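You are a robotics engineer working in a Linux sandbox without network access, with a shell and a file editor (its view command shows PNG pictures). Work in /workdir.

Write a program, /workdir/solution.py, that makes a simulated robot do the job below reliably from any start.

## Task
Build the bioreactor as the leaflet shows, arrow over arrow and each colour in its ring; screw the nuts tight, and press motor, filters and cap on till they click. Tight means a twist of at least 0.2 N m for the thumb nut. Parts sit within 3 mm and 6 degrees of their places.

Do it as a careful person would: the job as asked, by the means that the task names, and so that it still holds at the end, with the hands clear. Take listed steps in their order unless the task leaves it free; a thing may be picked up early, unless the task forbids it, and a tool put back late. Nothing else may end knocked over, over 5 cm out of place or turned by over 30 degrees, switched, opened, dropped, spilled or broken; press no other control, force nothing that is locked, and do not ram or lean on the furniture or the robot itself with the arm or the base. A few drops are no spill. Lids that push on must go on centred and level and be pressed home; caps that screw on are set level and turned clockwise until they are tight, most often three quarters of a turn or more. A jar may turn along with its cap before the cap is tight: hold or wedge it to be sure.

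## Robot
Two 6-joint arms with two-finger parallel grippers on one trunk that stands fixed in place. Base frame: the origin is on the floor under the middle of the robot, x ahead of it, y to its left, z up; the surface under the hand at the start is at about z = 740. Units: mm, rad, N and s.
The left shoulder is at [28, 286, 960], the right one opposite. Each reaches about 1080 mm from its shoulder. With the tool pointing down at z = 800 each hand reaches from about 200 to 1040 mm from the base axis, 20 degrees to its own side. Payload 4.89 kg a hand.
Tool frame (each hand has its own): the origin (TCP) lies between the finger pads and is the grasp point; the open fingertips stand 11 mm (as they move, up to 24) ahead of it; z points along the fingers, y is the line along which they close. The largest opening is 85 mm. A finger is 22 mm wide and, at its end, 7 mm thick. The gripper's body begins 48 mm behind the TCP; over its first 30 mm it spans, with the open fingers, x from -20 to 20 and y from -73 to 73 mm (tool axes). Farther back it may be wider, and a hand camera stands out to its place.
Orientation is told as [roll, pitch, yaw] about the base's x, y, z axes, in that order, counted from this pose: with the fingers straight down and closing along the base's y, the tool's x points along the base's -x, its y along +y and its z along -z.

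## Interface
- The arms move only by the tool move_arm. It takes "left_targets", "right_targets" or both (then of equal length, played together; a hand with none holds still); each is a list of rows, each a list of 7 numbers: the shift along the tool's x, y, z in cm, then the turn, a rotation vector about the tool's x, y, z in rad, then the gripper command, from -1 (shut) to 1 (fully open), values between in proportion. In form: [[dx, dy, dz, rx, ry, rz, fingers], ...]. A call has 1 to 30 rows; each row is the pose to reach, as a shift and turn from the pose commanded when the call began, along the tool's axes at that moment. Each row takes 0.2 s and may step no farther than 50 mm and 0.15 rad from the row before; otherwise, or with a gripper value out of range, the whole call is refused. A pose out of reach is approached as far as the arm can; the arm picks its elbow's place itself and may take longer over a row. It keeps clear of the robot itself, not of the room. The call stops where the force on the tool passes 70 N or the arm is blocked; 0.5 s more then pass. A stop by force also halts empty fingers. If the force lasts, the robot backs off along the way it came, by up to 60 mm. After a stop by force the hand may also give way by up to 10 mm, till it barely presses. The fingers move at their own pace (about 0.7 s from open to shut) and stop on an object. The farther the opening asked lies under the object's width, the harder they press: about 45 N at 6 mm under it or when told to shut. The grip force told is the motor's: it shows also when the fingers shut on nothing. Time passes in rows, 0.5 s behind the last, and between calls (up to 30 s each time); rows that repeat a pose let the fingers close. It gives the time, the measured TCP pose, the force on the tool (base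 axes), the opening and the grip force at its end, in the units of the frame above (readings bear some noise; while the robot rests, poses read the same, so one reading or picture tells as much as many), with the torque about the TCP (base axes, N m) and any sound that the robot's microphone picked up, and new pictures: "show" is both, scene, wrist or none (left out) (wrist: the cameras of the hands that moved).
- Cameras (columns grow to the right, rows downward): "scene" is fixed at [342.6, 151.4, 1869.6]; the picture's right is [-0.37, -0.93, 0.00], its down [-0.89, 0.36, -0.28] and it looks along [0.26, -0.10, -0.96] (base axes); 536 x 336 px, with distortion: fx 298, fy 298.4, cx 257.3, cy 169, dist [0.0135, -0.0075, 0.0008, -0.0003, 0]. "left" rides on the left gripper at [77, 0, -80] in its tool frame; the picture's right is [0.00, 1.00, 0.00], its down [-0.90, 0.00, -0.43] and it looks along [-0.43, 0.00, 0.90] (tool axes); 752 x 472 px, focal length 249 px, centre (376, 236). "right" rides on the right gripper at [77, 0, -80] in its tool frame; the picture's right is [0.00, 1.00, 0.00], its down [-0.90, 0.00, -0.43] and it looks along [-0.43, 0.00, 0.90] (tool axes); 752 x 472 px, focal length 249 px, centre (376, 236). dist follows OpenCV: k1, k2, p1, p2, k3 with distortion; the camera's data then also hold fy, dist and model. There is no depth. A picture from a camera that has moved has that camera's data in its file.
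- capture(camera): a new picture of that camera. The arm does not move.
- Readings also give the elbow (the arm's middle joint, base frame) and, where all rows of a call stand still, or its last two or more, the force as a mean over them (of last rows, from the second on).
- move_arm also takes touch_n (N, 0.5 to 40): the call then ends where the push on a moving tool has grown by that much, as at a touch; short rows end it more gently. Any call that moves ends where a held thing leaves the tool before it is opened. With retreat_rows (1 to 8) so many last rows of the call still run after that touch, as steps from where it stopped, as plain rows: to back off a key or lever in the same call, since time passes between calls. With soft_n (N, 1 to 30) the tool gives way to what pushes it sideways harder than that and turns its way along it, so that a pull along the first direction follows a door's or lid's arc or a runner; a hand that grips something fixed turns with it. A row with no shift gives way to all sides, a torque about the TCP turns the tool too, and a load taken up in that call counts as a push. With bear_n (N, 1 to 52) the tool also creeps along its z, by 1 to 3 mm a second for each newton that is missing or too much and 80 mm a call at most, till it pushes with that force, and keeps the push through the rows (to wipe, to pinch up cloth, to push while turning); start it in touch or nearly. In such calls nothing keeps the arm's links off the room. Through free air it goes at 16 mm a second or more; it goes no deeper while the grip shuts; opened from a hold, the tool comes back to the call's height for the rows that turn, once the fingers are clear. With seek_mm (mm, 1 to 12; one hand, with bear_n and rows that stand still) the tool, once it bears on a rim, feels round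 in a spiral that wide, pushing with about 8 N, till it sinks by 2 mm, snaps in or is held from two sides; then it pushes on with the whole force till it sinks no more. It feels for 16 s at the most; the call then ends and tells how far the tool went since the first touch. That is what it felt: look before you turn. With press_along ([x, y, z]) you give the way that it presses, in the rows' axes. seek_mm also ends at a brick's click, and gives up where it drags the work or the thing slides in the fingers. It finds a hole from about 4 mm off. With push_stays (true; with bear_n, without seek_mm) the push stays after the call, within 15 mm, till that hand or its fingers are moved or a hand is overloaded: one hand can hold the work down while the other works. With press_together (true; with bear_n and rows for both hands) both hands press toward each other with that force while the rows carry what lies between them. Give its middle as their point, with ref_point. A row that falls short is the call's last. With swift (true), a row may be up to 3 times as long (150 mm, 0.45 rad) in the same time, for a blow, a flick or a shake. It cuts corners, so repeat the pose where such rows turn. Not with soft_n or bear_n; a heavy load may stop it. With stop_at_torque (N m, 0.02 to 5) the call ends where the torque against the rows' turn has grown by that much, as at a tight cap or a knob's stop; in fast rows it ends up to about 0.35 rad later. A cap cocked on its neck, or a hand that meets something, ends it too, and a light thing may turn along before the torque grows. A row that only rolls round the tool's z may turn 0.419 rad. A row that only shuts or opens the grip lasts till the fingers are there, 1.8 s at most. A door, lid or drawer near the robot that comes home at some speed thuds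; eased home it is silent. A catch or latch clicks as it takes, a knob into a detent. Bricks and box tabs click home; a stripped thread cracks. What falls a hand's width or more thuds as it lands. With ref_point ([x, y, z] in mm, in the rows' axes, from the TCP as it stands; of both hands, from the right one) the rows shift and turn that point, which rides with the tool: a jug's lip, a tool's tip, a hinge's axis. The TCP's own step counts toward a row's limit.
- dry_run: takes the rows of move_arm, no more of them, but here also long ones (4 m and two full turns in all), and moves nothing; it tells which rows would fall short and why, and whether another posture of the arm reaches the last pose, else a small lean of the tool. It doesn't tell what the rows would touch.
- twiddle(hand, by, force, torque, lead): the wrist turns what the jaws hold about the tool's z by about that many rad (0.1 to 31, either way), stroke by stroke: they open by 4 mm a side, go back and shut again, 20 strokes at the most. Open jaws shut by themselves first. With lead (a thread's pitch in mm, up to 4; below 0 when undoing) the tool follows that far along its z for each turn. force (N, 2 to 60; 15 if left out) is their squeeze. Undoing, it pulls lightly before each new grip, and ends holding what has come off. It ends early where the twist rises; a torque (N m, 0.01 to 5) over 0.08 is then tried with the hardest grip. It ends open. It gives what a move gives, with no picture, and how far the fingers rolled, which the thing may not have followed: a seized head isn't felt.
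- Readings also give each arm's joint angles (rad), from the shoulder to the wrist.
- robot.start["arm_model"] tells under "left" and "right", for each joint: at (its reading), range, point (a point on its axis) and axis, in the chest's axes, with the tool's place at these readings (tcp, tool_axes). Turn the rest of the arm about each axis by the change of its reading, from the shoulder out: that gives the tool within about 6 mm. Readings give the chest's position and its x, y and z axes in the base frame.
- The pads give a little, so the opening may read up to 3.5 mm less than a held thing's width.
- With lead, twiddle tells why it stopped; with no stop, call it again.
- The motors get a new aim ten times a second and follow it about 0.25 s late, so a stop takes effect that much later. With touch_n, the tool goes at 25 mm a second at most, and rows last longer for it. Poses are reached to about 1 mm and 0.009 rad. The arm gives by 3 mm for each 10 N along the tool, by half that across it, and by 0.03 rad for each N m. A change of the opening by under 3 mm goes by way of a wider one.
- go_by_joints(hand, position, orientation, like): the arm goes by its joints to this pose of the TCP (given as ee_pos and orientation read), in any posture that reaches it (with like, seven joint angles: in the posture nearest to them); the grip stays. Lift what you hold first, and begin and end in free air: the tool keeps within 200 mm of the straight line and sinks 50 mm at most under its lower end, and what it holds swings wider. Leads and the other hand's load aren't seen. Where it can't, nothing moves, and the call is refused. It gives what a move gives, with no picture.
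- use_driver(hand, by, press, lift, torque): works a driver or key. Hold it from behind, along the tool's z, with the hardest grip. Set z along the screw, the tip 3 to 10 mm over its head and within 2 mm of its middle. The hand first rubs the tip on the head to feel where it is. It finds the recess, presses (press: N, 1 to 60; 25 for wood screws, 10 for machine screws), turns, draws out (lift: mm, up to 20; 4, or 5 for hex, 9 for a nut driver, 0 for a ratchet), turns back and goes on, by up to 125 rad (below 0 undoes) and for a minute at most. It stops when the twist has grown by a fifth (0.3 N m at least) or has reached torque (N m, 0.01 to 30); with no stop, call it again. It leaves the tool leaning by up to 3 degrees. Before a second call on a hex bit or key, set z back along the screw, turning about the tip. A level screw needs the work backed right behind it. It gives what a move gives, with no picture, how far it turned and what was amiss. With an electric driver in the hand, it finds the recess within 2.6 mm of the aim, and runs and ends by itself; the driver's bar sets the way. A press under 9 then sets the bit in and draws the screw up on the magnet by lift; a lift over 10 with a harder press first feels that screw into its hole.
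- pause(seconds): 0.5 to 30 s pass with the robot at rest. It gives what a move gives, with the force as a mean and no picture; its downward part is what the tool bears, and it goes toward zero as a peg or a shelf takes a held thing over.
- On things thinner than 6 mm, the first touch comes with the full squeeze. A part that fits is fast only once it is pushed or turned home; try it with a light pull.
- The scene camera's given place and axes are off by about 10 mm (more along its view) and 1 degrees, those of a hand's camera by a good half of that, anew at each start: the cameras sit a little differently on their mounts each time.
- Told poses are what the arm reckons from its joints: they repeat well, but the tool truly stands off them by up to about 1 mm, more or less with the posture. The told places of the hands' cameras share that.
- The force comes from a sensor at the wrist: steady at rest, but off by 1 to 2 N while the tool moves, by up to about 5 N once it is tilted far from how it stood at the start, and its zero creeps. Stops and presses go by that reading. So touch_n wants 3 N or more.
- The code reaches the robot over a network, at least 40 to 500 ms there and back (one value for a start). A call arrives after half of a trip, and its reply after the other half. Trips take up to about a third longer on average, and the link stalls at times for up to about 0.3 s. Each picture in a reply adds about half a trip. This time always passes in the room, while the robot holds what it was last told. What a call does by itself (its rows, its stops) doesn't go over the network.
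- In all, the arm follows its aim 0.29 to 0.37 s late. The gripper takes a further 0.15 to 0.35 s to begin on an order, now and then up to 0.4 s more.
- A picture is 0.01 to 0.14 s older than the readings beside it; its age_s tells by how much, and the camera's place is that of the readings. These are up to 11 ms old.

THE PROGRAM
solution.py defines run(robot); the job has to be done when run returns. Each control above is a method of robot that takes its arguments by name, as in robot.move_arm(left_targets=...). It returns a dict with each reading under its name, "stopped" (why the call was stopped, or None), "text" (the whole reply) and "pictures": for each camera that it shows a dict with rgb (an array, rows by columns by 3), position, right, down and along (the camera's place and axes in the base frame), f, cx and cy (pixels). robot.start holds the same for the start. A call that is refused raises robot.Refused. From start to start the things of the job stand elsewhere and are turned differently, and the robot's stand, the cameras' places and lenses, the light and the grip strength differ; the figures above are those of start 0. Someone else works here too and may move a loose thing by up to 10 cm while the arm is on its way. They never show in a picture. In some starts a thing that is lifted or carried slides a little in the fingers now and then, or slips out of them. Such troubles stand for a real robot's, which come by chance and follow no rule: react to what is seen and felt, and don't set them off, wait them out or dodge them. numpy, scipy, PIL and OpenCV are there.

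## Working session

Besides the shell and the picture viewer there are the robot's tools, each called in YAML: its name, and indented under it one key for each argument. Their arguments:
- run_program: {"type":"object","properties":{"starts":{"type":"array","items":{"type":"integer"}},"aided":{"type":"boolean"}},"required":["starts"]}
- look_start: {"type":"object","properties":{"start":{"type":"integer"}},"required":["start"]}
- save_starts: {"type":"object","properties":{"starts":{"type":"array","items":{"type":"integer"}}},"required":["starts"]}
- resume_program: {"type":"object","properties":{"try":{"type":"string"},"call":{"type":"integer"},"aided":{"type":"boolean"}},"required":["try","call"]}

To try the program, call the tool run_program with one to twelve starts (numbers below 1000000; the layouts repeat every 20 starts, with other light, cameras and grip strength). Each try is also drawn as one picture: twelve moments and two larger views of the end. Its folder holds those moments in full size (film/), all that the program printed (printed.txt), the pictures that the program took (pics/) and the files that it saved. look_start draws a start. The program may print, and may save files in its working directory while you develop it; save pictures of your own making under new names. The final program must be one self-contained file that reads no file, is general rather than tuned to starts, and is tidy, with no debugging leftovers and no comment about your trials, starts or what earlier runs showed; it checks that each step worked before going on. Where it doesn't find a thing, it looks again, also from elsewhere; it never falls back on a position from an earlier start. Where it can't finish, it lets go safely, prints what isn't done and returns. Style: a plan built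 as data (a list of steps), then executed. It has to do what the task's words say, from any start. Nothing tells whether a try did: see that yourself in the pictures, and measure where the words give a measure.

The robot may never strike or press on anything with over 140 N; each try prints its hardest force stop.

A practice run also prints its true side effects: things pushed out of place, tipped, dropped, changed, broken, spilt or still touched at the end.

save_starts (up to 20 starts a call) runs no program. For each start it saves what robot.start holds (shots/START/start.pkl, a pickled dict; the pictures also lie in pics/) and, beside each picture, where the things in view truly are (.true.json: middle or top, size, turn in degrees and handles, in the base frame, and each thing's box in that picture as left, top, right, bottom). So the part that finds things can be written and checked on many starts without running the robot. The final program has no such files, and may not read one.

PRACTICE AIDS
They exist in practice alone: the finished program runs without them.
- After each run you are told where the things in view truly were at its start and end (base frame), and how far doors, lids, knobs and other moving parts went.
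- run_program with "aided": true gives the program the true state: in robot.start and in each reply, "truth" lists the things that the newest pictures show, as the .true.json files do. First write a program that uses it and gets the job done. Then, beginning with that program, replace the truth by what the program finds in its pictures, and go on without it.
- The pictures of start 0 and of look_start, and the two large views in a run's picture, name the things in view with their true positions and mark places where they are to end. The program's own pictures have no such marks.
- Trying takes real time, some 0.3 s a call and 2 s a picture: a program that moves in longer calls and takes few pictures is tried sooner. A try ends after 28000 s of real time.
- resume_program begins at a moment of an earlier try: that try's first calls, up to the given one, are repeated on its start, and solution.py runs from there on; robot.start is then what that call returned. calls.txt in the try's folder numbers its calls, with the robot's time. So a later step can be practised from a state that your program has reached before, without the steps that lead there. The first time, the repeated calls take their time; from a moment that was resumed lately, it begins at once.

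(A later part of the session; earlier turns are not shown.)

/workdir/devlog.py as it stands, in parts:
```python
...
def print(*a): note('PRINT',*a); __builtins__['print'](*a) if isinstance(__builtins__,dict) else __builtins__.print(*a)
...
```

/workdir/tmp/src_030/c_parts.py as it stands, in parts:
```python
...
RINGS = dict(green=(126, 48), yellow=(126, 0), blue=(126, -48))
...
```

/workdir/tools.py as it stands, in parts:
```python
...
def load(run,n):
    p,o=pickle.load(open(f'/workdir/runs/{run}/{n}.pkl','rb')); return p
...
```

run_program:
  starts: [60,61,62,63,65,66,68,69,72,76]

```text
start 60: the program ran to its end; ended at 1163 s after 416 calls; force stops 0; side effects: none; picture: runs/030_start60/film.png
truly, at the start (base frame, mm): bioreactor stand middle [707.0, -42.0, 809.0], turned 12.0 degrees; base bottle middle [532.0, -232.0, 776.0], turned 20.0 degrees; antifoam bottle middle [661.0, -438.0, 776.0], turned 104.0 degrees; glucose bottle middle [696.0, -542.0, 776.0], turned 49.0 degrees; culture vessel middle [558.0, 380.0, 785.0], turned 147.0 degrees; vessel gasket middle [582.0, 165.0, 746.0], turned -102.0 degrees; head plate middle [759.0, 352.0, 753.0], turned -86.0 degrees; acidity probe middle [760.0, -240.0, 827.0], turned -89.0 degrees; oxygen probe middle [761.0, -290.0, 827.0], turned -89.0 degrees; temperature probe middle [762.0, -340.0, 827.0], turned -89.0 degrees; gas sparger middle [763.0, -390.0, 820.0], turned -89.0 degrees; sampling pipe middle [811.0, -389.0, 826.0], turned -89.0 degrees; exhaust condenser middle [810.0, -334.0, 869.0], turned -89.0 degrees; stirrer shaft middle [498.0, -301.0, 804.0], turned 167.0 degrees; thumb nut middle [473.0, 236.0, 748.0], turned 176.0 degrees; thumb nut middle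 [488.0, -86.0, 748.0], turned -98.0 degrees
truly, at the end (base frame, mm): bioreactor stand middle [707.0, -42.0, 809.0], turned 12.0 degrees; base bottle middle [812.0, -71.0, 800.0], turned -58.0 degrees; antifoam bottle middle [801.0, -24.0, 800.0], turned 136.0 degrees; glucose bottle middle [791.0, 24.0, 800.0], turned 151.0 degrees; culture vessel middle [679.0, -50.0, 809.0], turned 99.0 degrees; head plate middle [679.0, -50.0, 870.0], turned 12.0 degrees; acidity probe middle [667.0, -86.0, 848.0], turned -18.0 degrees; oxygen probe middle [704.0, -77.0, 848.0], turned -88.0 degrees; temperature probe middle [715.0, -41.0, 848.0], turned -118.0 degrees; gas sparger middle [641.0, -58.0, 841.0], turned -78.0 degrees; sampling pipe middle [691.0, -13.0, 847.0], turned 42.0 degrees; exhaust condenser middle [653.0, -22.0, 890.0], turned -128.0 degrees; stirrer shaft middle [678.0, -50.0, 849.0], turned -170.0 degrees; thumb nut middle [663.0, 20.0, 873.0], turned 103.0 degrees; thumb nut middle [744.0, -78.0, 872.0], turned 136.0 degrees; thumb nut middle [629.0, -103.0, 873.0], turned 180.0 degrees
nut 3: the nut 3 is not where it was
The bioreactor is built.

start 61: the program ran to its end; ended at 1101 s after 426 calls; force stops 0; side effects: none; picture: runs/030_start61/film.png
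truly, at the start (base frame, mm): bioreactor stand middle [780.0, 17.0, 809.0], turned -88.0 degrees; base bottle middle [622.0, -78.0, 776.0], turned -101.0 degrees; antifoam bottle middle [717.0, -468.0, 776.0], turned 34.0 degrees; glucose bottle middle [613.0, -237.0, 776.0], turned 123.0 degrees; culture vessel middle [561.0, 437.0, 785.0], turned 102.0 degrees; vessel gasket middle [659.0, 232.0, 746.0], turned -87.0 degrees; head plate middle [752.0, 445.0, 753.0], turned 4.0 degrees; acidity probe middle [844.0, -177.0, 827.0], turned -76.0 degrees; oxygen probe middle [856.0, -226.0, 827.0], turned -76.0 degrees; temperature probe middle [868.0, -274.0, 827.0], turned -76.0 degrees; gas sparger middle [881.0, -323.0, 820.0], turned -76.0 degrees; sampling pipe middle [927.0, -311.0, 826.0], turned -76.0 degrees; exhaust condenser middle [914.0, -258.0, 869.0], turned -76.0 degrees; stirrer shaft middle [599.0, -313.0, 804.0], turned 37.0 degrees; thumb nut middle [849.0, 211.0, 748.0], turned -28.0 degrees; thumb nut middle [628.0, 12.0, 748.0], turned -111.0 degrees
truly, at the end (base frame, mm): bioreactor stand middle [780.0, 17.0, 809.0], turned -88.0 degrees; base bottle middle [733.0, -81.0, 800.0], turned -88.0 degrees; antifoam bottle middle [782.0, -79.0, 800.0], turned 56.0 degrees; glucose bottle middle [830.0, -77.0, 800.0], turned 95.0 degrees; culture vessel middle [777.0, 47.0, 809.0], turned 64.0 degrees; head plate middle [776.0, 47.0, 870.0], turned -88.0 degrees; acidity probe middle [743.0, 64.0, 848.0], turned -108.0 degrees; oxygen probe middle [744.0, 27.0, 848.0], turned -8.0 degrees; temperature probe middle [778.0, 8.0, 848.0], turned -38.0 degrees; gas sparger middle [775.0, 85.0, 841.0], turned 2.0 degrees; sampling pipe middle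 [810.0, 29.0, 847.0], turned -158.0 degrees; exhaust condenser middle [808.0, 67.0, 890.0], turned -48.0 degrees; stirrer shaft middle [776.0, 47.0, 849.0], turned 60.0 degrees; thumb nut middle [848.0, 50.0, 873.0], turned -50.0 degrees; thumb nut middle [738.0, -13.0, 872.0], turned 102.0 degrees; thumb nut middle [733.0, 105.0, 873.0], turned -95.0 degrees
The bioreactor is built.

start 62: the program ran to its end; ended at 1160 s after 408 calls; force stops 0; side effects: none; picture: runs/030_start62/film.png
truly, at the start (base frame, mm): bioreactor stand middle [733.0, -39.0, 809.0], turned -84.0 degrees; base bottle middle [496.0, 50.0, 776.0], turned -120.0 degrees; antifoam bottle middle [627.0, -462.0, 776.0], turned 79.0 degrees; glucose bottle middle [502.0, -192.0, 776.0], turned -172.0 degrees; culture vessel middle [545.0, 365.0, 785.0], turned -90.0 degrees; vessel gasket middle [553.0, 221.0, 746.0], turned -88.0 degrees; head plate middle [739.0, 266.0, 753.0], turned -96.0 degrees; acidity probe middle [741.0, -255.0, 827.0], turned -90.0 degrees; oxygen probe middle [741.0, -305.0, 827.0], turned -90.0 degrees; temperature probe middle [741.0, -355.0, 827.0], turned -90.0 degrees; gas sparger middle [741.0, -405.0, 820.0], turned -90.0 degrees; sampling pipe middle [789.0, -405.0, 826.0], turned -90.0 degrees; exhaust condenser middle [789.0, -350.0, 869.0], turned -90.0 degrees; stirrer shaft middle [861.0, -253.0, 804.0], turned -140.0 degrees; thumb nut middle [555.0, -57.0, 748.0], turned 64.0 degrees; thumb nut middle [579.0, 63.0, 748.0], turned -46.0 degrees
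truly, at the end (base frame, mm): bioreactor stand middle [733.0, -39.0, 809.0], turned -84.0 degrees; base bottle middle [693.0, -139.0, 800.0], turned -125.0 degrees; antifoam bottle middle [741.0, -135.0, 800.0], turned 104.0 degrees; glucose bottle middle [789.0, -131.0, 800.0], turned -176.0 degrees; culture vessel middle [729.0, -10.0, 809.0], turned -123.0 degrees; head plate middle [729.0, -11.0, 870.0], turned -84.0 degrees; acidity probe middle [694.0, 5.0, 848.0], turned -114.0 degrees; oxygen probe middle [698.0, -33.0, 848.0], turned -5.0 degrees; temperature probe middle [733.0, -49.0, 848.0], turned -35.0 degrees; gas sparger middle [725.0, 28.0, 841.0], turned 6.0 degrees; sampling pipe middle [763.0, -26.0, 847.0], turned -54.0 degrees; exhaust condenser middle [759.0, 12.0, 890.0], turned -54.0 degrees; stirrer shaft middle [728.0, -10.0, 849.0], turned -114.0 degrees; thumb nut middle [693.0, -73.0, 872.0], turned -28.0 degrees; thumb nut middle [800.0, -2.0, 873.0], turned -96.0 degrees; thumb nut middle [681.0, 45.0, 873.0], turned -3.0 degrees
The bioreactor is built.

start 63: the program ran to its end; ended at 1926 s after 606 calls; force stops 0; side effects: none; picture: runs/030_start63/film.png
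truly, at the start (base frame, mm): bioreactor stand middle [834.0, -17.0, 809.0], turned -84.0 degrees; base bottle middle [626.0, -390.0, 776.0], turned -178.0 degrees; antifoam bottle middle [728.0, -459.0, 776.0], turned -177.0 degrees; glucose bottle middle [798.0, -507.0, 776.0], turned 144.0 degrees; culture vessel middle [661.0, 302.0, 785.0], turned 1.0 degrees; vessel gasket middle [643.0, 119.0, 746.0], turned 3.0 degrees; head plate middle [833.0, 288.0, 753.0], turned -87.0 degrees; acidity probe middle [818.0, -274.0, 827.0], turned -87.0 degrees; oxygen probe middle [821.0, -324.0, 827.0], turned -87.0 degrees; temperature probe middle [823.0, -374.0, 827.0], turned -87.0 degrees; gas sparger middle [826.0, -424.0, 820.0], turned -87.0 degrees; sampling pipe middle [874.0, -421.0, 826.0], turned -87.0 degrees; exhaust condenser middle [871.0, -366.0, 869.0], turned -87.0 degrees; stirrer shaft middle [1038.0, -376.0, 804.0], turned 111.0 degrees; thumb nut middle [640.0, -117.0, 748.0], turned 176.0 degrees; thumb nut middle [683.0, -45.0, 748.0], turned -168.0 degrees
truly, at the end (base frame, mm): bioreactor stand middle [834.0, -17.0, 809.0], turned -84.0 degrees; base bottle middle [795.0, -118.0, 800.0], turned -132.0 degrees; antifoam bottle middle [843.0, -112.0, 800.0], turned -160.0 degrees; glucose bottle middle [890.0, -107.0, 800.0], turned -130.0 degrees; culture vessel middle [829.0, 12.0, 809.0], turned -13.0 degrees; head plate middle [829.0, 12.0, 870.0], turned -84.0 degrees; acidity probe middle [794.0, 27.0, 848.0], turned -114.0 degrees; oxygen probe middle [799.0, -11.0, 848.0], turned -3.0 degrees; temperature probe middle [833.0, -26.0, 848.0], turned -34.0 degrees; gas sparger middle [825.0, 49.0, 841.0], turned 6.0 degrees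; sampling pipe middle [864.0, -3.0, 847.0], turned -154.0 degrees; exhaust condenser middle [859.0, 34.0, 890.0], turned -49.0 degrees; stirrer shaft middle [829.0, 12.0, 849.0], turned 139.0 degrees; thumb nut middle [794.0, -51.0, 872.0], turned 74.0 degrees; thumb nut middle [781.0, 67.0, 873.0], turned 171.0 degrees; thumb nut middle [900.0, 20.0, 873.0], turned -43.0 degrees
air filter: the air filter slipped
air filter: the air filter slipped
air filter: the fingers missed the air filter
air filter: the fingers missed the air filter
The bioreactor is built.

start 65: the program ran to its end; ended at 1382 s after 425 calls; force stops 0; side effects: none; picture: runs/030_start65/film.png
truly, at the start (base frame, mm): bioreactor stand middle [715.0, -60.0, 809.0], turned -91.0 degrees; base bottle middle [533.0, -161.0, 776.0], turned -117.0 degrees; antifoam bottle middle [647.0, -429.0, 776.0], turned -85.0 degrees; glucose bottle middle [525.0, -385.0, 776.0], turned -65.0 degrees; culture vessel middle [558.0, 432.0, 785.0], turned -90.0 degrees; vessel gasket middle [562.0, 230.0, 746.0], turned -77.0 degrees; head plate middle [743.0, 204.0, 753.0], turned -90.0 degrees; acidity probe middle [733.0, -262.0, 827.0], turned -89.0 degrees; oxygen probe middle [734.0, -312.0, 827.0], turned -89.0 degrees; temperature probe middle [735.0, -362.0, 827.0], turned -89.0 degrees; gas sparger middle [735.0, -412.0, 820.0], turned -89.0 degrees; sampling pipe middle [783.0, -411.0, 826.0], turned -89.0 degrees; exhaust condenser middle [782.0, -356.0, 869.0], turned -89.0 degrees; stirrer shaft middle [860.0, -143.0, 804.0], turned 69.0 degrees; thumb nut middle [526.0, 108.0, 748.0], turned 112.0 degrees; thumb nut middle [568.0, -273.0, 748.0], turned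 101.0 degrees
truly, at the end (base frame, mm): bioreactor stand middle [715.0, -60.0, 809.0], turned -91.0 degrees; base bottle middle [664.0, -154.0, 800.0], turned -98.0 degrees; antifoam bottle middle [712.0, -156.0, 800.0], turned -76.0 degrees; glucose bottle middle [760.0, -157.0, 800.0], turned -46.0 degrees; culture vessel middle [714.0, -30.0, 809.0], turned -132.0 degrees; vessel gasket middle [715.0, -30.0, 852.0], turned -97.0 degrees; head plate middle [714.0, -30.0, 870.0], turned -91.0 degrees; acidity probe middle [682.0, -10.0, 848.0], turned -120.0 degrees; oxygen probe middle [681.0, -49.0, 848.0], turned -11.0 degrees; temperature probe middle [714.0, -69.0, 848.0], turned -42.0 degrees; sampling pipe middle [747.0, -50.0, 847.0], turned -61.0 degrees; exhaust condenser middle [747.0, -12.0, 890.0], turned -51.0 degrees; stirrer shaft middle [714.0, -31.0, 849.0], turned 78.0 degrees; thumb nut middle [674.0, 30.0, 873.0], turned 30.0 degrees; thumb nut middle [786.0, -31.0, 873.0], turned 49.0 degrees; thumb nut middle [671.0, -88.0, 872.0], turned 63.0 degrees
head plate: the head plate is not where it was
The bioreactor is built.

start 66: the program ran to its end; ended at 1287 s after 472 calls; force stops 0; side effects: none; picture: runs/030_start66/film.png
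truly, at the start (base frame, mm): bioreactor stand middle [643.0, -16.0, 809.0], turned -98.0 degrees; base bottle middle [478.0, -116.0, 776.0], turned -79.0 degrees; antifoam bottle middle [417.0, -297.0, 776.0], turned 79.0 degrees; glucose bottle middle [471.0, -292.0, 776.0], turned -9.0 degrees; culture vessel middle [541.0, 463.0, 785.0], turned 5.0 degrees; vessel gasket middle [439.0, 231.0, 746.0], turned -80.0 degrees; head plate middle [650.0, 253.0, 753.0], turned 180.0 degrees; acidity probe middle [641.0, -205.0, 827.0], turned -90.0 degrees; oxygen probe middle [641.0, -255.0, 827.0], turned -90.0 degrees; temperature probe middle [641.0, -305.0, 827.0], turned -90.0 degrees; gas sparger middle [641.0, -355.0, 820.0], turned -90.0 degrees; sampling pipe middle [689.0, -355.0, 826.0], turned -90.0 degrees; exhaust condenser middle [689.0, -300.0, 869.0], turned -90.0 degrees; stirrer shaft middle [839.0, -233.0, 804.0], turned -156.0 degrees; thumb nut middle [395.0, -81.0, 748.0], turned 134.0 degrees; thumb nut middle [498.0, -2.0, 748.0], turned -30.0 degrees
truly, at the end (base frame, mm): bioreactor stand middle [643.0, -16.0, 809.0], turned -98.0 degrees; base bottle middle [580.0, -105.0, 800.0], turned -77.0 degrees; antifoam bottle middle [629.0, -111.0, 800.0], turned 71.0 degrees; glucose bottle middle [676.0, -118.0, 800.0], turned -7.0 degrees; culture vessel middle [646.0, 14.0, 809.0], turned -43.0 degrees; head plate middle [646.0, 14.0, 870.0], turned -98.0 degrees; acidity probe middle [616.0, 37.0, 848.0], turned -138.0 degrees; oxygen probe middle [610.0, -1.0, 848.0], turned -18.0 degrees; temperature probe middle [641.0, -24.0, 848.0], turned -48.0 degrees; gas sparger middle [651.0, 51.0, 841.0], turned -8.0 degrees; sampling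 pipe middle [676.0, -10.0, 847.0], turned -68.0 degrees; stirrer shaft middle [646.0, 13.0, 849.0], turned -134.0 degrees; probe rack middle [665.0, -280.0, 794.0], turned -90.0 degrees; peg bar middle [535.0, -265.0, 748.0], turned -90.0 degrees
air filter: the air filter is not where it was
The bioreactor is built.

start 68: the program ran to its end; ended at 1163 s after 412 calls; force stops 0; side effects: none; picture: runs/030_start68/film.png
truly, at the start (base frame, mm): bioreactor stand middle [762.0, 15.0, 809.0], turned -90.0 degrees; base bottle middle [630.0, -266.0, 776.0], turned -170.0 degrees; antifoam bottle middle [557.0, -129.0, 776.0], turned 34.0 degrees; glucose bottle middle [605.0, -365.0, 776.0], turned -87.0 degrees; culture vessel middle [601.0, 425.0, 785.0], turned -82.0 degrees; vessel gasket middle [591.0, 230.0, 746.0], turned -13.0 degrees; head plate middle [776.0, 387.0, 753.0], turned 0.0 degrees; acidity probe middle [791.0, -205.0, 827.0], turned -90.0 degrees; oxygen probe middle [791.0, -255.0, 827.0], turned -90.0 degrees; temperature probe middle [791.0, -305.0, 827.0], turned -90.0 degrees; gas sparger middle [791.0, -355.0, 820.0], turned -90.0 degrees; sampling pipe middle [839.0, -355.0, 826.0], turned -90.0 degrees; exhaust condenser middle [839.0, -300.0, 869.0], turned -90.0 degrees; stirrer shaft middle [958.0, -169.0, 804.0], turned 57.0 degrees; thumb nut middle [739.0, 189.0, 748.0], turned -18.0 degrees; thumb nut middle [930.0, -45.0, 748.0], turned 146.0 degrees
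truly, at the end (base frame, mm): bioreactor stand middle [762.0, 15.0, 809.0], turned -90.0 degrees; base bottle middle [712.0, -81.0, 800.0], turned -140.0 degrees; antifoam bottle middle [760.0, -82.0, 800.0], turned 14.0 degrees; glucose bottle middle [808.0, -81.0, 800.0], turned -67.0 degrees; culture vessel middle [761.0, 45.0, 809.0], turned -121.0 degrees; head plate middle [760.0, 44.0, 870.0], turned -90.0 degrees; acidity probe middle [727.0, 63.0, 848.0], turned -131.0 degrees; oxygen probe middle [727.0, 25.0, 848.0], turned -10.0 degrees; temperature probe middle [760.0, 6.0, 848.0], turned -41.0 degrees; gas sparger middle [760.0, 82.0, 841.0], turned 0.0 degrees; sampling pipe middle [793.0, 25.0, 847.0], turned -60.0 degrees; exhaust condenser middle [793.0, 63.0, 890.0], turned -60.0 degrees; stirrer shaft middle [760.0, 44.0, 849.0], turned 77.0 degrees; thumb nut middle [718.0, 104.0, 873.0], turned -91.0 degrees; thumb nut middle [832.0, 45.0, 873.0], turned 65.0 degrees; thumb nut middle [719.0, -14.0, 872.0], turned 28.0 degrees
The bioreactor is built.

start 69: the program ran to its end; ended at 1187 s after 439 calls; force stops 0; side effects: none; picture: runs/030_start69/film.png
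truly, at the start (base frame, mm): bioreactor stand middle [660.0, 73.0, 809.0], turned 21.0 degrees; base bottle middle [625.0, -432.0, 776.0], turned 25.0 degrees; antifoam bottle middle [508.0, -215.0, 776.0], turned -172.0 degrees; glucose bottle middle [598.0, -356.0, 776.0], turned 87.0 degrees; culture vessel middle [534.0, 583.0, 785.0], turned 154.0 degrees; vessel gasket middle [517.0, 292.0, 746.0], turned -90.0 degrees; head plate middle [700.0, 380.0, 753.0], turned -167.0 degrees; acidity probe middle [680.0, -163.0, 827.0], turned -91.0 degrees; oxygen probe middle [679.0, -213.0, 827.0], turned -91.0 degrees; temperature probe middle [679.0, -263.0, 827.0], turned -91.0 degrees; gas sparger middle [678.0, -313.0, 820.0], turned -91.0 degrees; sampling pipe middle [726.0, -313.0, 826.0], turned -91.0 degrees; exhaust condenser middle [727.0, -258.0, 869.0], turned -91.0 degrees; stirrer shaft middle [748.0, -415.0, 804.0], turned 5.0 degrees; thumb nut middle [476.0, 177.0, 748.0], turned 174.0 degrees; thumb nut middle [510.0, 441.0, 748.0], turned 94.0 degrees
truly, at the end (base frame, mm): bioreactor stand middle [660.0, 73.0, 809.0], turned 21.0 degrees; base bottle middle [768.0, 61.0, 800.0], turned -3.0 degrees; antifoam bottle middle [750.0, 105.0, 800.0], turned -141.0 degrees; glucose bottle middle [732.0, 151.0, 800.0], turned -172.0 degrees; culture vessel middle [633.0, 60.0, 809.0], turned 86.0 degrees; head plate middle [633.0, 61.0, 870.0], turned 21.0 degrees; acidity probe middle [627.0, 23.0, 848.0], turned -19.0 degrees; oxygen probe middle [662.0, 37.0, 848.0], turned -79.0 degrees; temperature probe middle [668.0, 75.0, 848.0], turned -109.0 degrees; gas sparger middle [597.0, 47.0, 841.0], turned -69.0 degrees; sampling pipe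 middle [639.0, 98.0, 847.0], turned 51.0 degrees; exhaust condenser middle [603.0, 85.0, 890.0], turned -129.0 degrees; stirrer shaft middle [633.0, 61.0, 849.0], turned 46.0 degrees; thumb nut middle [606.0, 127.0, 873.0], turned 103.0 degrees; thumb nut middle [592.0, 0.0, 873.0], turned 4.0 degrees; thumb nut middle [702.0, 43.0, 872.0], turned 111.0 degrees
The bioreactor is built.

start 72: the program ran to its end; ended at 1311 s after 451 calls; force stops 0; side effects: none; picture: runs/030_start72/film.png
truly, at the start (base frame, mm): bioreactor stand middle [612.0, -85.0, 809.0], turned -90.0 degrees; base bottle middle [469.0, -43.0, 776.0], turned 146.0 degrees; antifoam bottle middle [478.0, -196.0, 776.0], turned -81.0 degrees; glucose bottle middle [709.0, -504.0, 776.0], turned -177.0 degrees; culture vessel middle [477.0, 353.0, 785.0], turned 136.0 degrees; vessel gasket middle [476.0, 159.0, 746.0], turned -17.0 degrees; head plate middle [670.0, 228.0, 753.0], turned -88.0 degrees; acidity probe middle [653.0, -276.0, 827.0], turned -95.0 degrees; oxygen probe middle [648.0, -326.0, 827.0], turned -95.0 degrees; temperature probe middle [643.0, -376.0, 827.0], turned -95.0 degrees; gas sparger middle [638.0, -426.0, 820.0], turned -95.0 degrees; sampling pipe middle [686.0, -430.0, 826.0], turned -95.0 degrees; exhaust condenser middle [691.0, -376.0, 869.0], turned -95.0 degrees; stirrer shaft middle [789.0, -428.0, 804.0], turned 157.0 degrees; thumb nut middle [480.0, -136.0, 748.0], turned -138.0 degrees; thumb nut middle [751.0, -121.0, 748.0], turned 73.0 degrees
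truly, at the end (base frame, mm): bioreactor stand middle [612.0, -85.0, 809.0], turned -90.0 degrees; base bottle middle [563.0, -181.0, 800.0], turned 146.0 degrees; antifoam bottle middle [610.0, -181.0, 800.0], turned -91.0 degrees; glucose bottle middle [658.0, -181.0, 800.0], turned -87.0 degrees; culture vessel middle [611.0, -55.0, 809.0], turned 106.0 degrees; head plate middle [610.0, -56.0, 870.0], turned -90.0 degrees; acidity probe middle [577.0, -37.0, 848.0], turned -131.0 degrees; oxygen probe middle [577.0, -75.0, 848.0], turned -10.0 degrees; temperature probe middle [610.0, -94.0, 848.0], turned -40.0 degrees; exhaust condenser middle [643.0, -37.0, 890.0], turned -60.0 degrees; stirrer shaft middle [610.0, -56.0, 849.0], turned -173.0 degrees; thumb nut middle [569.0, -114.0, 872.0], turned 141.0 degrees; thumb nut middle [569.0, 4.0, 873.0], turned -51.0 degrees; thumb nut middle [682.0, -55.0, 873.0], turned -151.0 degrees; stirrer motor middle [610.0, -56.0, 929.0], turned -5.0 degrees; inlet filter middle [610.0, -17.0, 904.0], turned -34.0 degrees
air filter: the air filter had to be set down first
The bioreactor is built.

start 76: the program ran to its end; ended at 1374 s after 498 calls; force stops 0; side effects: none; picture: runs/030_start76/film.png
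truly, at the start (base frame, mm): bioreactor stand middle [823.0, -52.0, 809.0], turned -86.0 degrees; base bottle middle [662.0, -114.0, 776.0], turned 145.0 degrees; antifoam bottle middle [667.0, -246.0, 776.0], turned -100.0 degrees; glucose bottle middle [656.0, -187.0, 776.0], turned 147.0 degrees; culture vessel middle [655.0, 375.0, 785.0], turned -91.0 degrees; vessel gasket middle [644.0, 195.0, 746.0], turned -98.0 degrees; head plate middle [840.0, 263.0, 753.0], turned 164.0 degrees; acidity probe middle [844.0, -255.0, 827.0], turned -97.0 degrees; oxygen probe middle [838.0, -304.0, 827.0], turned -97.0 degrees; temperature probe middle [833.0, -354.0, 827.0], turned -97.0 degrees; gas sparger middle [827.0, -404.0, 820.0], turned -97.0 degrees; sampling pipe middle [875.0, -409.0, 826.0], turned -97.0 degrees; exhaust condenser middle [881.0, -354.0, 869.0], turned -97.0 degrees; stirrer shaft middle [753.0, -499.0, 804.0], turned -163.0 degrees; thumb nut middle [686.0, -39.0, 748.0], turned -113.0 degrees; thumb nut middle [952.0, 67.0, 748.0], turned 88.0 degrees
truly, at the end (base frame, mm): bioreactor stand middle [823.0, -52.0, 809.0], turned -86.0 degrees; base bottle middle [780.0, -152.0, 800.0], turned 160.0 degrees; antifoam bottle middle [828.0, -147.0, 800.0], turned -56.0 degrees; glucose bottle middle [876.0, -144.0, 800.0], turned 140.0 degrees; culture vessel middle [818.0, -23.0, 809.0], turned -108.0 degrees; head plate middle [820.0, -23.0, 870.0], turned -86.0 degrees; acidity probe middle [786.0, -6.0, 848.0], turned -126.0 degrees; oxygen probe middle [788.0, -44.0, 848.0], turned -10.0 degrees; temperature probe middle [822.0, -61.0, 848.0], turned -39.0 degrees; gas sparger middle [817.0, 15.0, 841.0], turned 4.0 degrees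; sampling pipe middle [854.0, -39.0, 847.0], turned -164.0 degrees; exhaust condenser middle [851.0, -2.0, 890.0], turned -56.0 degrees; stirrer shaft middle [820.0, -23.0, 849.0], turned -115.0 degrees; thumb nut middle [782.0, -84.0, 872.0], turned 128.0 degrees; thumb nut middle [774.0, 34.0, 873.0], turned 133.0 degrees; thumb nut middle [891.0, -17.0, 873.0], turned -132.0 degrees
The bioreactor is built.
```

```bash
cd /workdir; cmp solution.py tmp/final_030.py && cmp solution.py runs/030_start60/solution.py && echo same file; ls runs/030_start60/film; python3 - <<'E'
from PIL import Image, ImageDraw
import glob
S=[60,61,62,63,65,66,68,69,72,76]
for s in S[:1]:
    for f in sorted(glob.glob(f'runs/030_start{s}/film/*')): print(f,Image.open(f).size)
    print(Image.open(f'runs/030_start{s}/film.png').size)
ims=[]
for s in S:
    f=sorted(p for p in glob.glob(f'runs/030_start{s}/pics/*.png') if 'scene' not in p)[-1]
    im=Image.open(f).convert('RGB').crop((126,0,626,400)); ImageDraw.Draw(im).text((4,4),f'{s} {f.split("/")[-1]}',fill=(255,0,0)); ims.append(im)
M=Image.new('RGB',(2000,1200))
for k,im in enumerate(ims): M.paste(im,(500*(k%4),400*(k//4)))
M.save('tmp/end_030.png')
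E
```

```text
same file
00_0s.png
01_39s.png
02_99s.png
03_147s.png
04_208s.png
05_297s.png
06_370s.png
07_510s.png
08_707s.png
09_872s.png
10_1027s.png
11_1163s.png
runs/030_start60/film/00_0s.png (640, 400)
runs/030_start60/film/01_39s.png (640, 400)
runs/030_start60/film/02_99s.png (640, 400)
runs/030_start60/film/03_147s.png (640, 400)
runs/030_start60/film/04_208s.png (640, 400)
runs/030_start60/film/05_297s.png (640, 400)
runs/030_start60/film/06_370s.png (640, 400)
runs/030_start60/film/07_510s.png (640, 400)
runs/030_start60/film/08_707s.png (640, 400)
runs/030_start60/film/09_872s.png (640, 400)
runs/030_start60/film/10_1027s.png (640, 400)
runs/030_start60/film/11_1163s.png (640, 400)
(1280, 1000)
```

View /workdir/tmp/end_030.png

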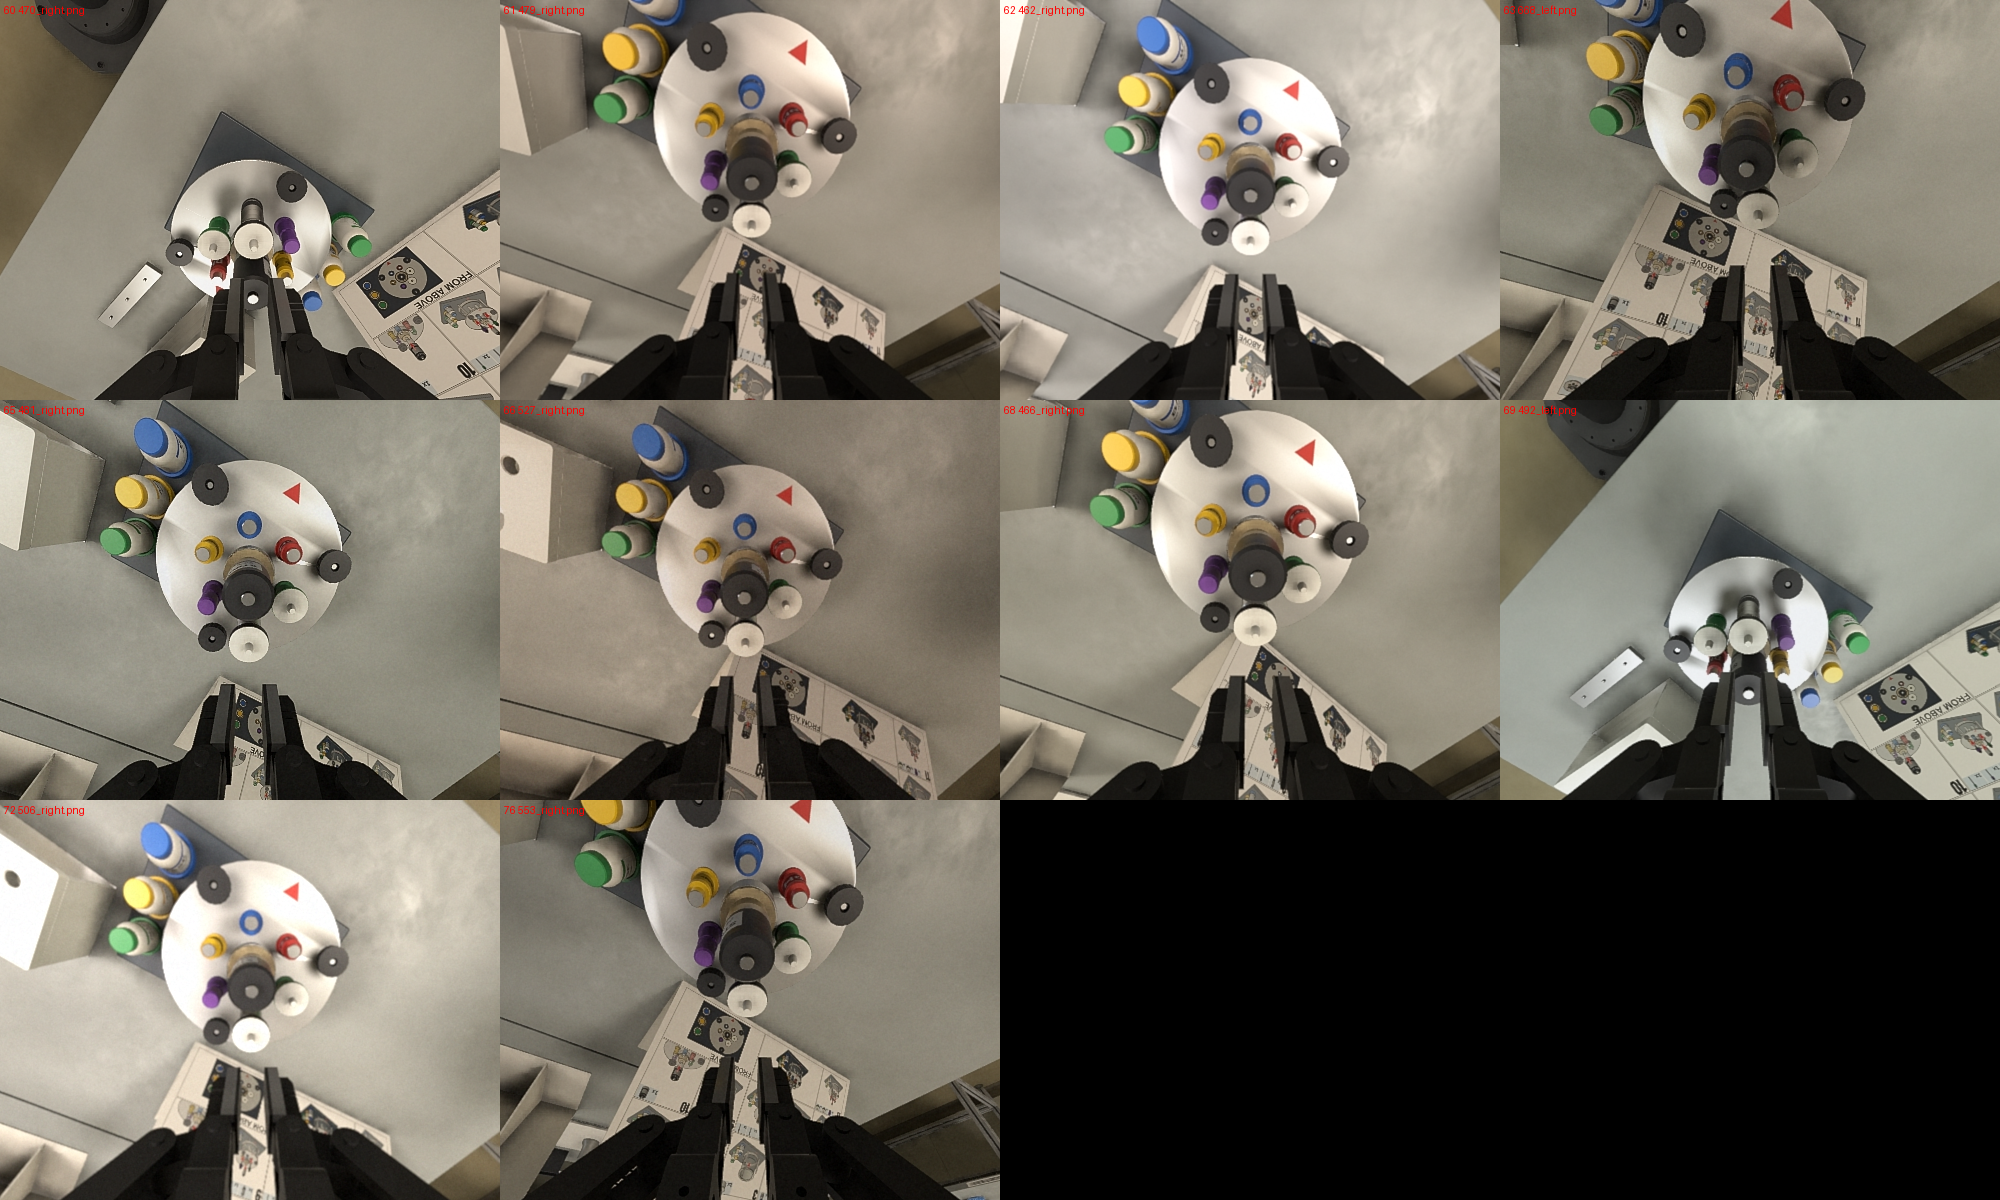

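View /workdir/runs/030_start63/film.png

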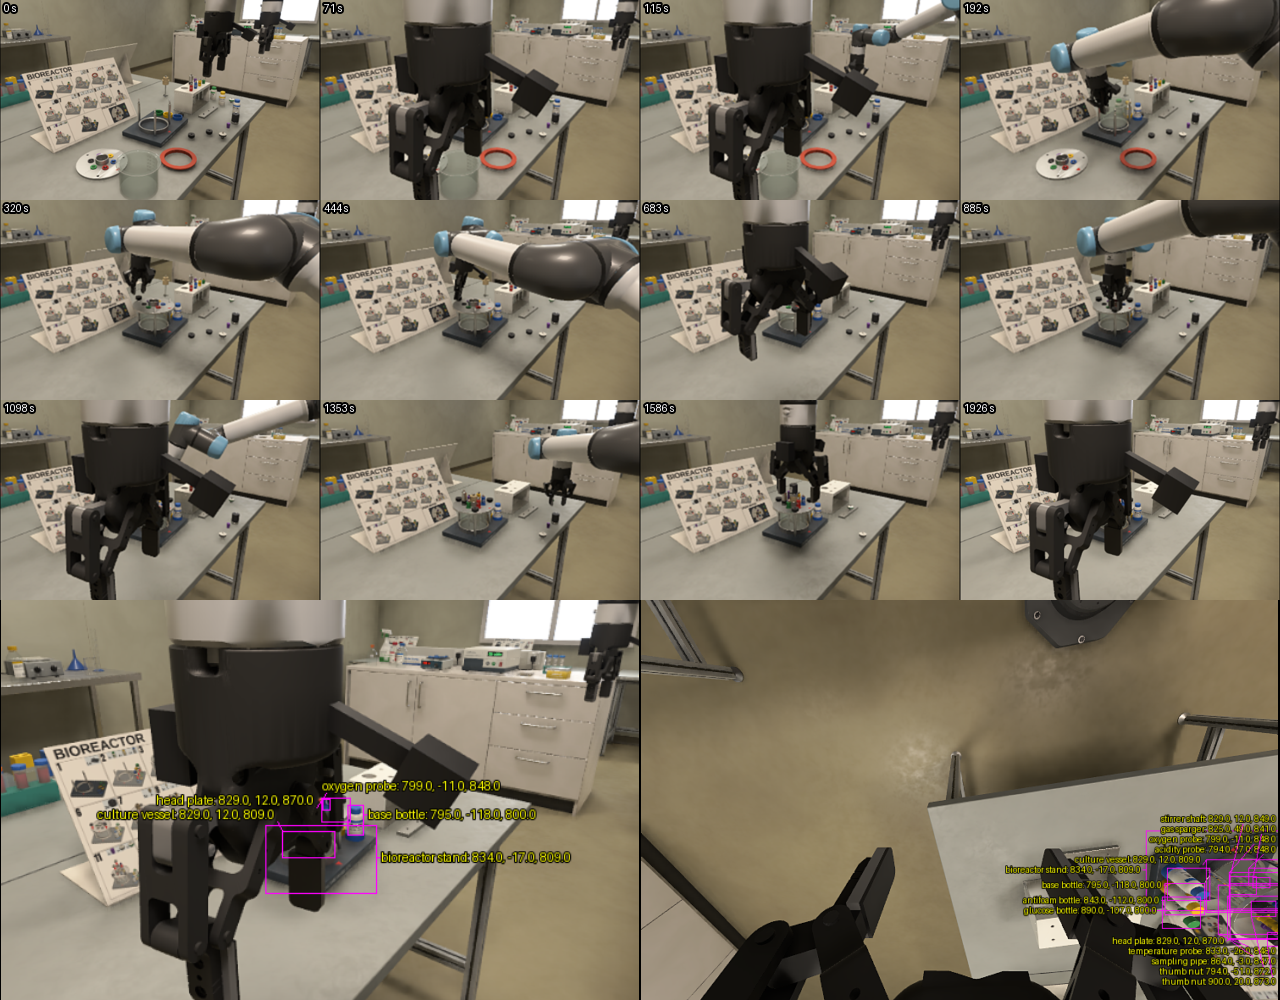

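```bash
cd /workdir; python3 - <<'E'
import numpy as np, solution as S
# stand (x,y,yaw); blue, yellow, green bottle; vessel; plate (x,y,yaw): true values at the end of the ten tries
D={60:[(707,-42,12),(812,-71),(801,-24),(791,24),(679,-50),(679,-50,12)],
61:[(780,17,-88),(733,-81),(782,-79),(830,-77),(777,47),(776,47,-88)],
62:[(733,-39,-84),(693,-139),(741,-135),(789,-131),(729,-10),(729,-11,-84)],
63:[(834,-17,-84),(795,-118),(843,-112),(890,-107),(829,12),(829,12,-84)],
65:[(715,-60,-91),(664,-154),(712,-156),(760,-157),(714,-30),(714,-30,-91)],
66:[(643,-16,-98),(580,-105),(629,-111),(676,-118),(646,14),(646,14,-98)],
68:[(762,15,-90),(712,-81),(760,-82),(808,-81),(761,45),(760,44,-90)],
69:[(660,73,21),(768,61),(750,105),(732,151),(633,60),(633,61,21)],
72:[(612,-85,-90),(563,-181),(610,-181),(658,-181),(611,-55),(610,-56,-90)],
76:[(823,-52,-86),(780,-152),(828,-147),(876,-144),(818,-23),(820,-23,-86)]}
print(S.RINGS)
L=[]
for s,d in D.items():
    a=np.radians(d[0][2]); R=np.array([[np.cos(a),np.sin(a)],[-np.sin(a),np.cos(a)]])
    L.append([R@(np.array(p[:2])-d[0][:2]) for p in d[1:]])
L=np.array(L); print('mean in the stand frame',L.mean(0).round(1).tolist())
o=L[:,4].mean(0); nominal=np.array([np.array(S.RINGS[c])+o for c in ('blue','yellow','green')]+[o,o])
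print('worst offset mm',np.linalg.norm(L-nominal,axis=2).max(0).round(1),'plate turn',[d[5][2]-d[0][2] for d in D.values()])
from PIL import Image, ImageDraw
import glob
P=sorted(p for p in glob.glob('runs/030_start63/pics/*.png') if 'scene' not in p)
import json
low=[p for p in P[-90:] if json.load(open(p[:-4]+'.json'))['position'][2]<1105]
print(len(low))
low=low[-30:]
M=Image.new('RGB',(1920,1400))
for k,p in enumerate(low):
    im=Image.open(p).convert('RGB').crop((196,100,556,415)).resize((320,280)); ImageDraw.Draw(im).text((4,4),p.split('/')[-1],fill=(255,0,0)); M.paste(im,(320*(k%6),280*(k//6)))
M.save('tmp/slip_63.png')
E
```

```text
{'green': (126, 48), 'yellow': (126, 0), 'blue': (126, -48)}
mean in the stand frame [[96.2, -49.8], [95.9, -1.6], [96.0, 46.5], [-29.7, -1.7], [-29.4, -1.7]]
worst offset mm [1.8 1.5 1.6 1.3 1.5] plate turn [0, 0, 0, 0, 0, 0, 0, 0, 0, 0]
41
```

View /workdir/tmp/slip_63.png

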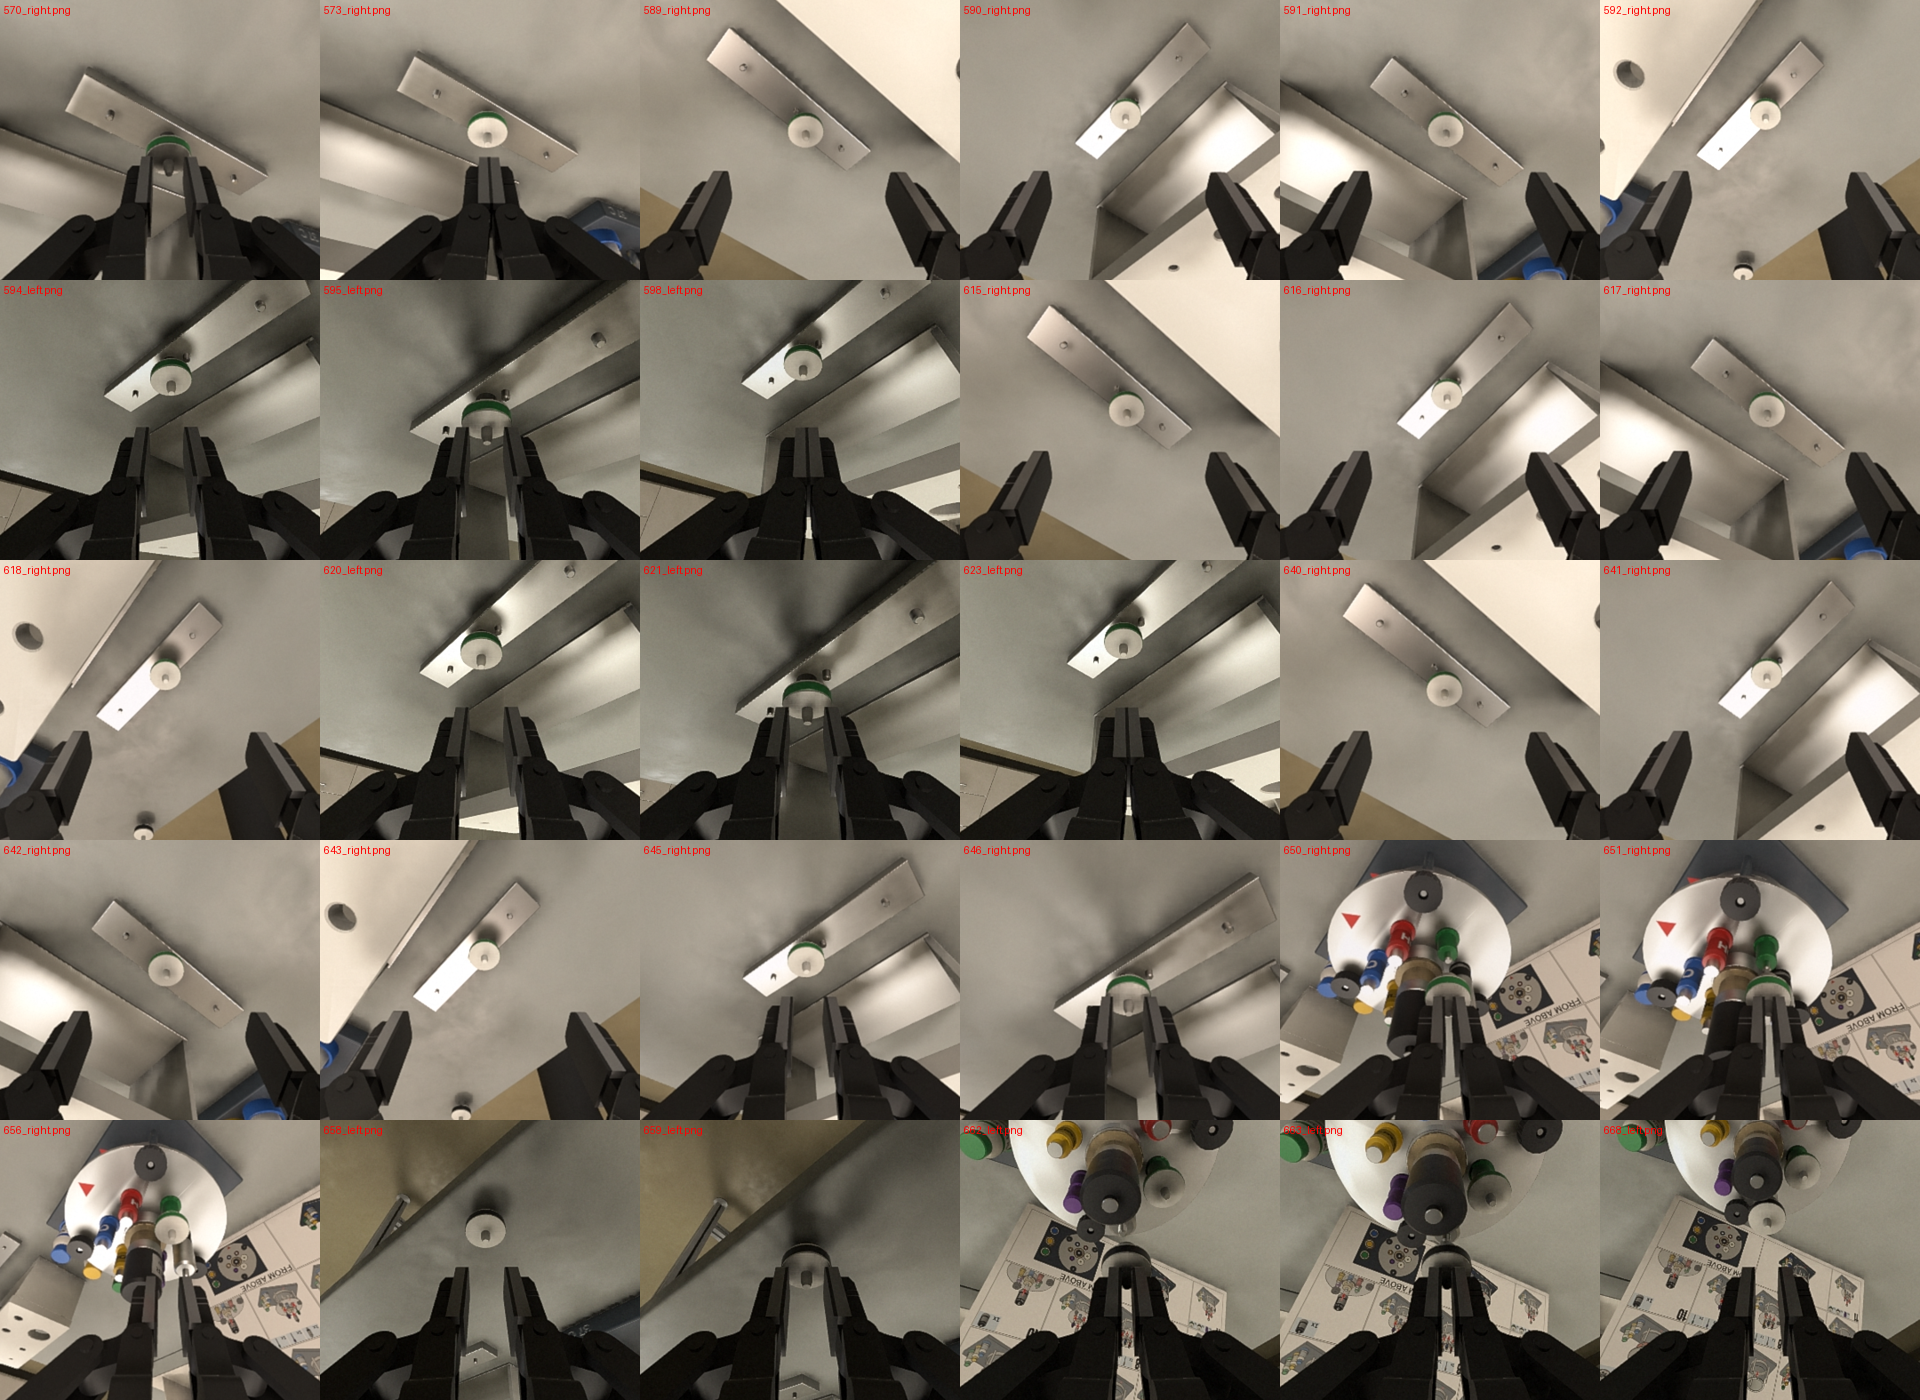

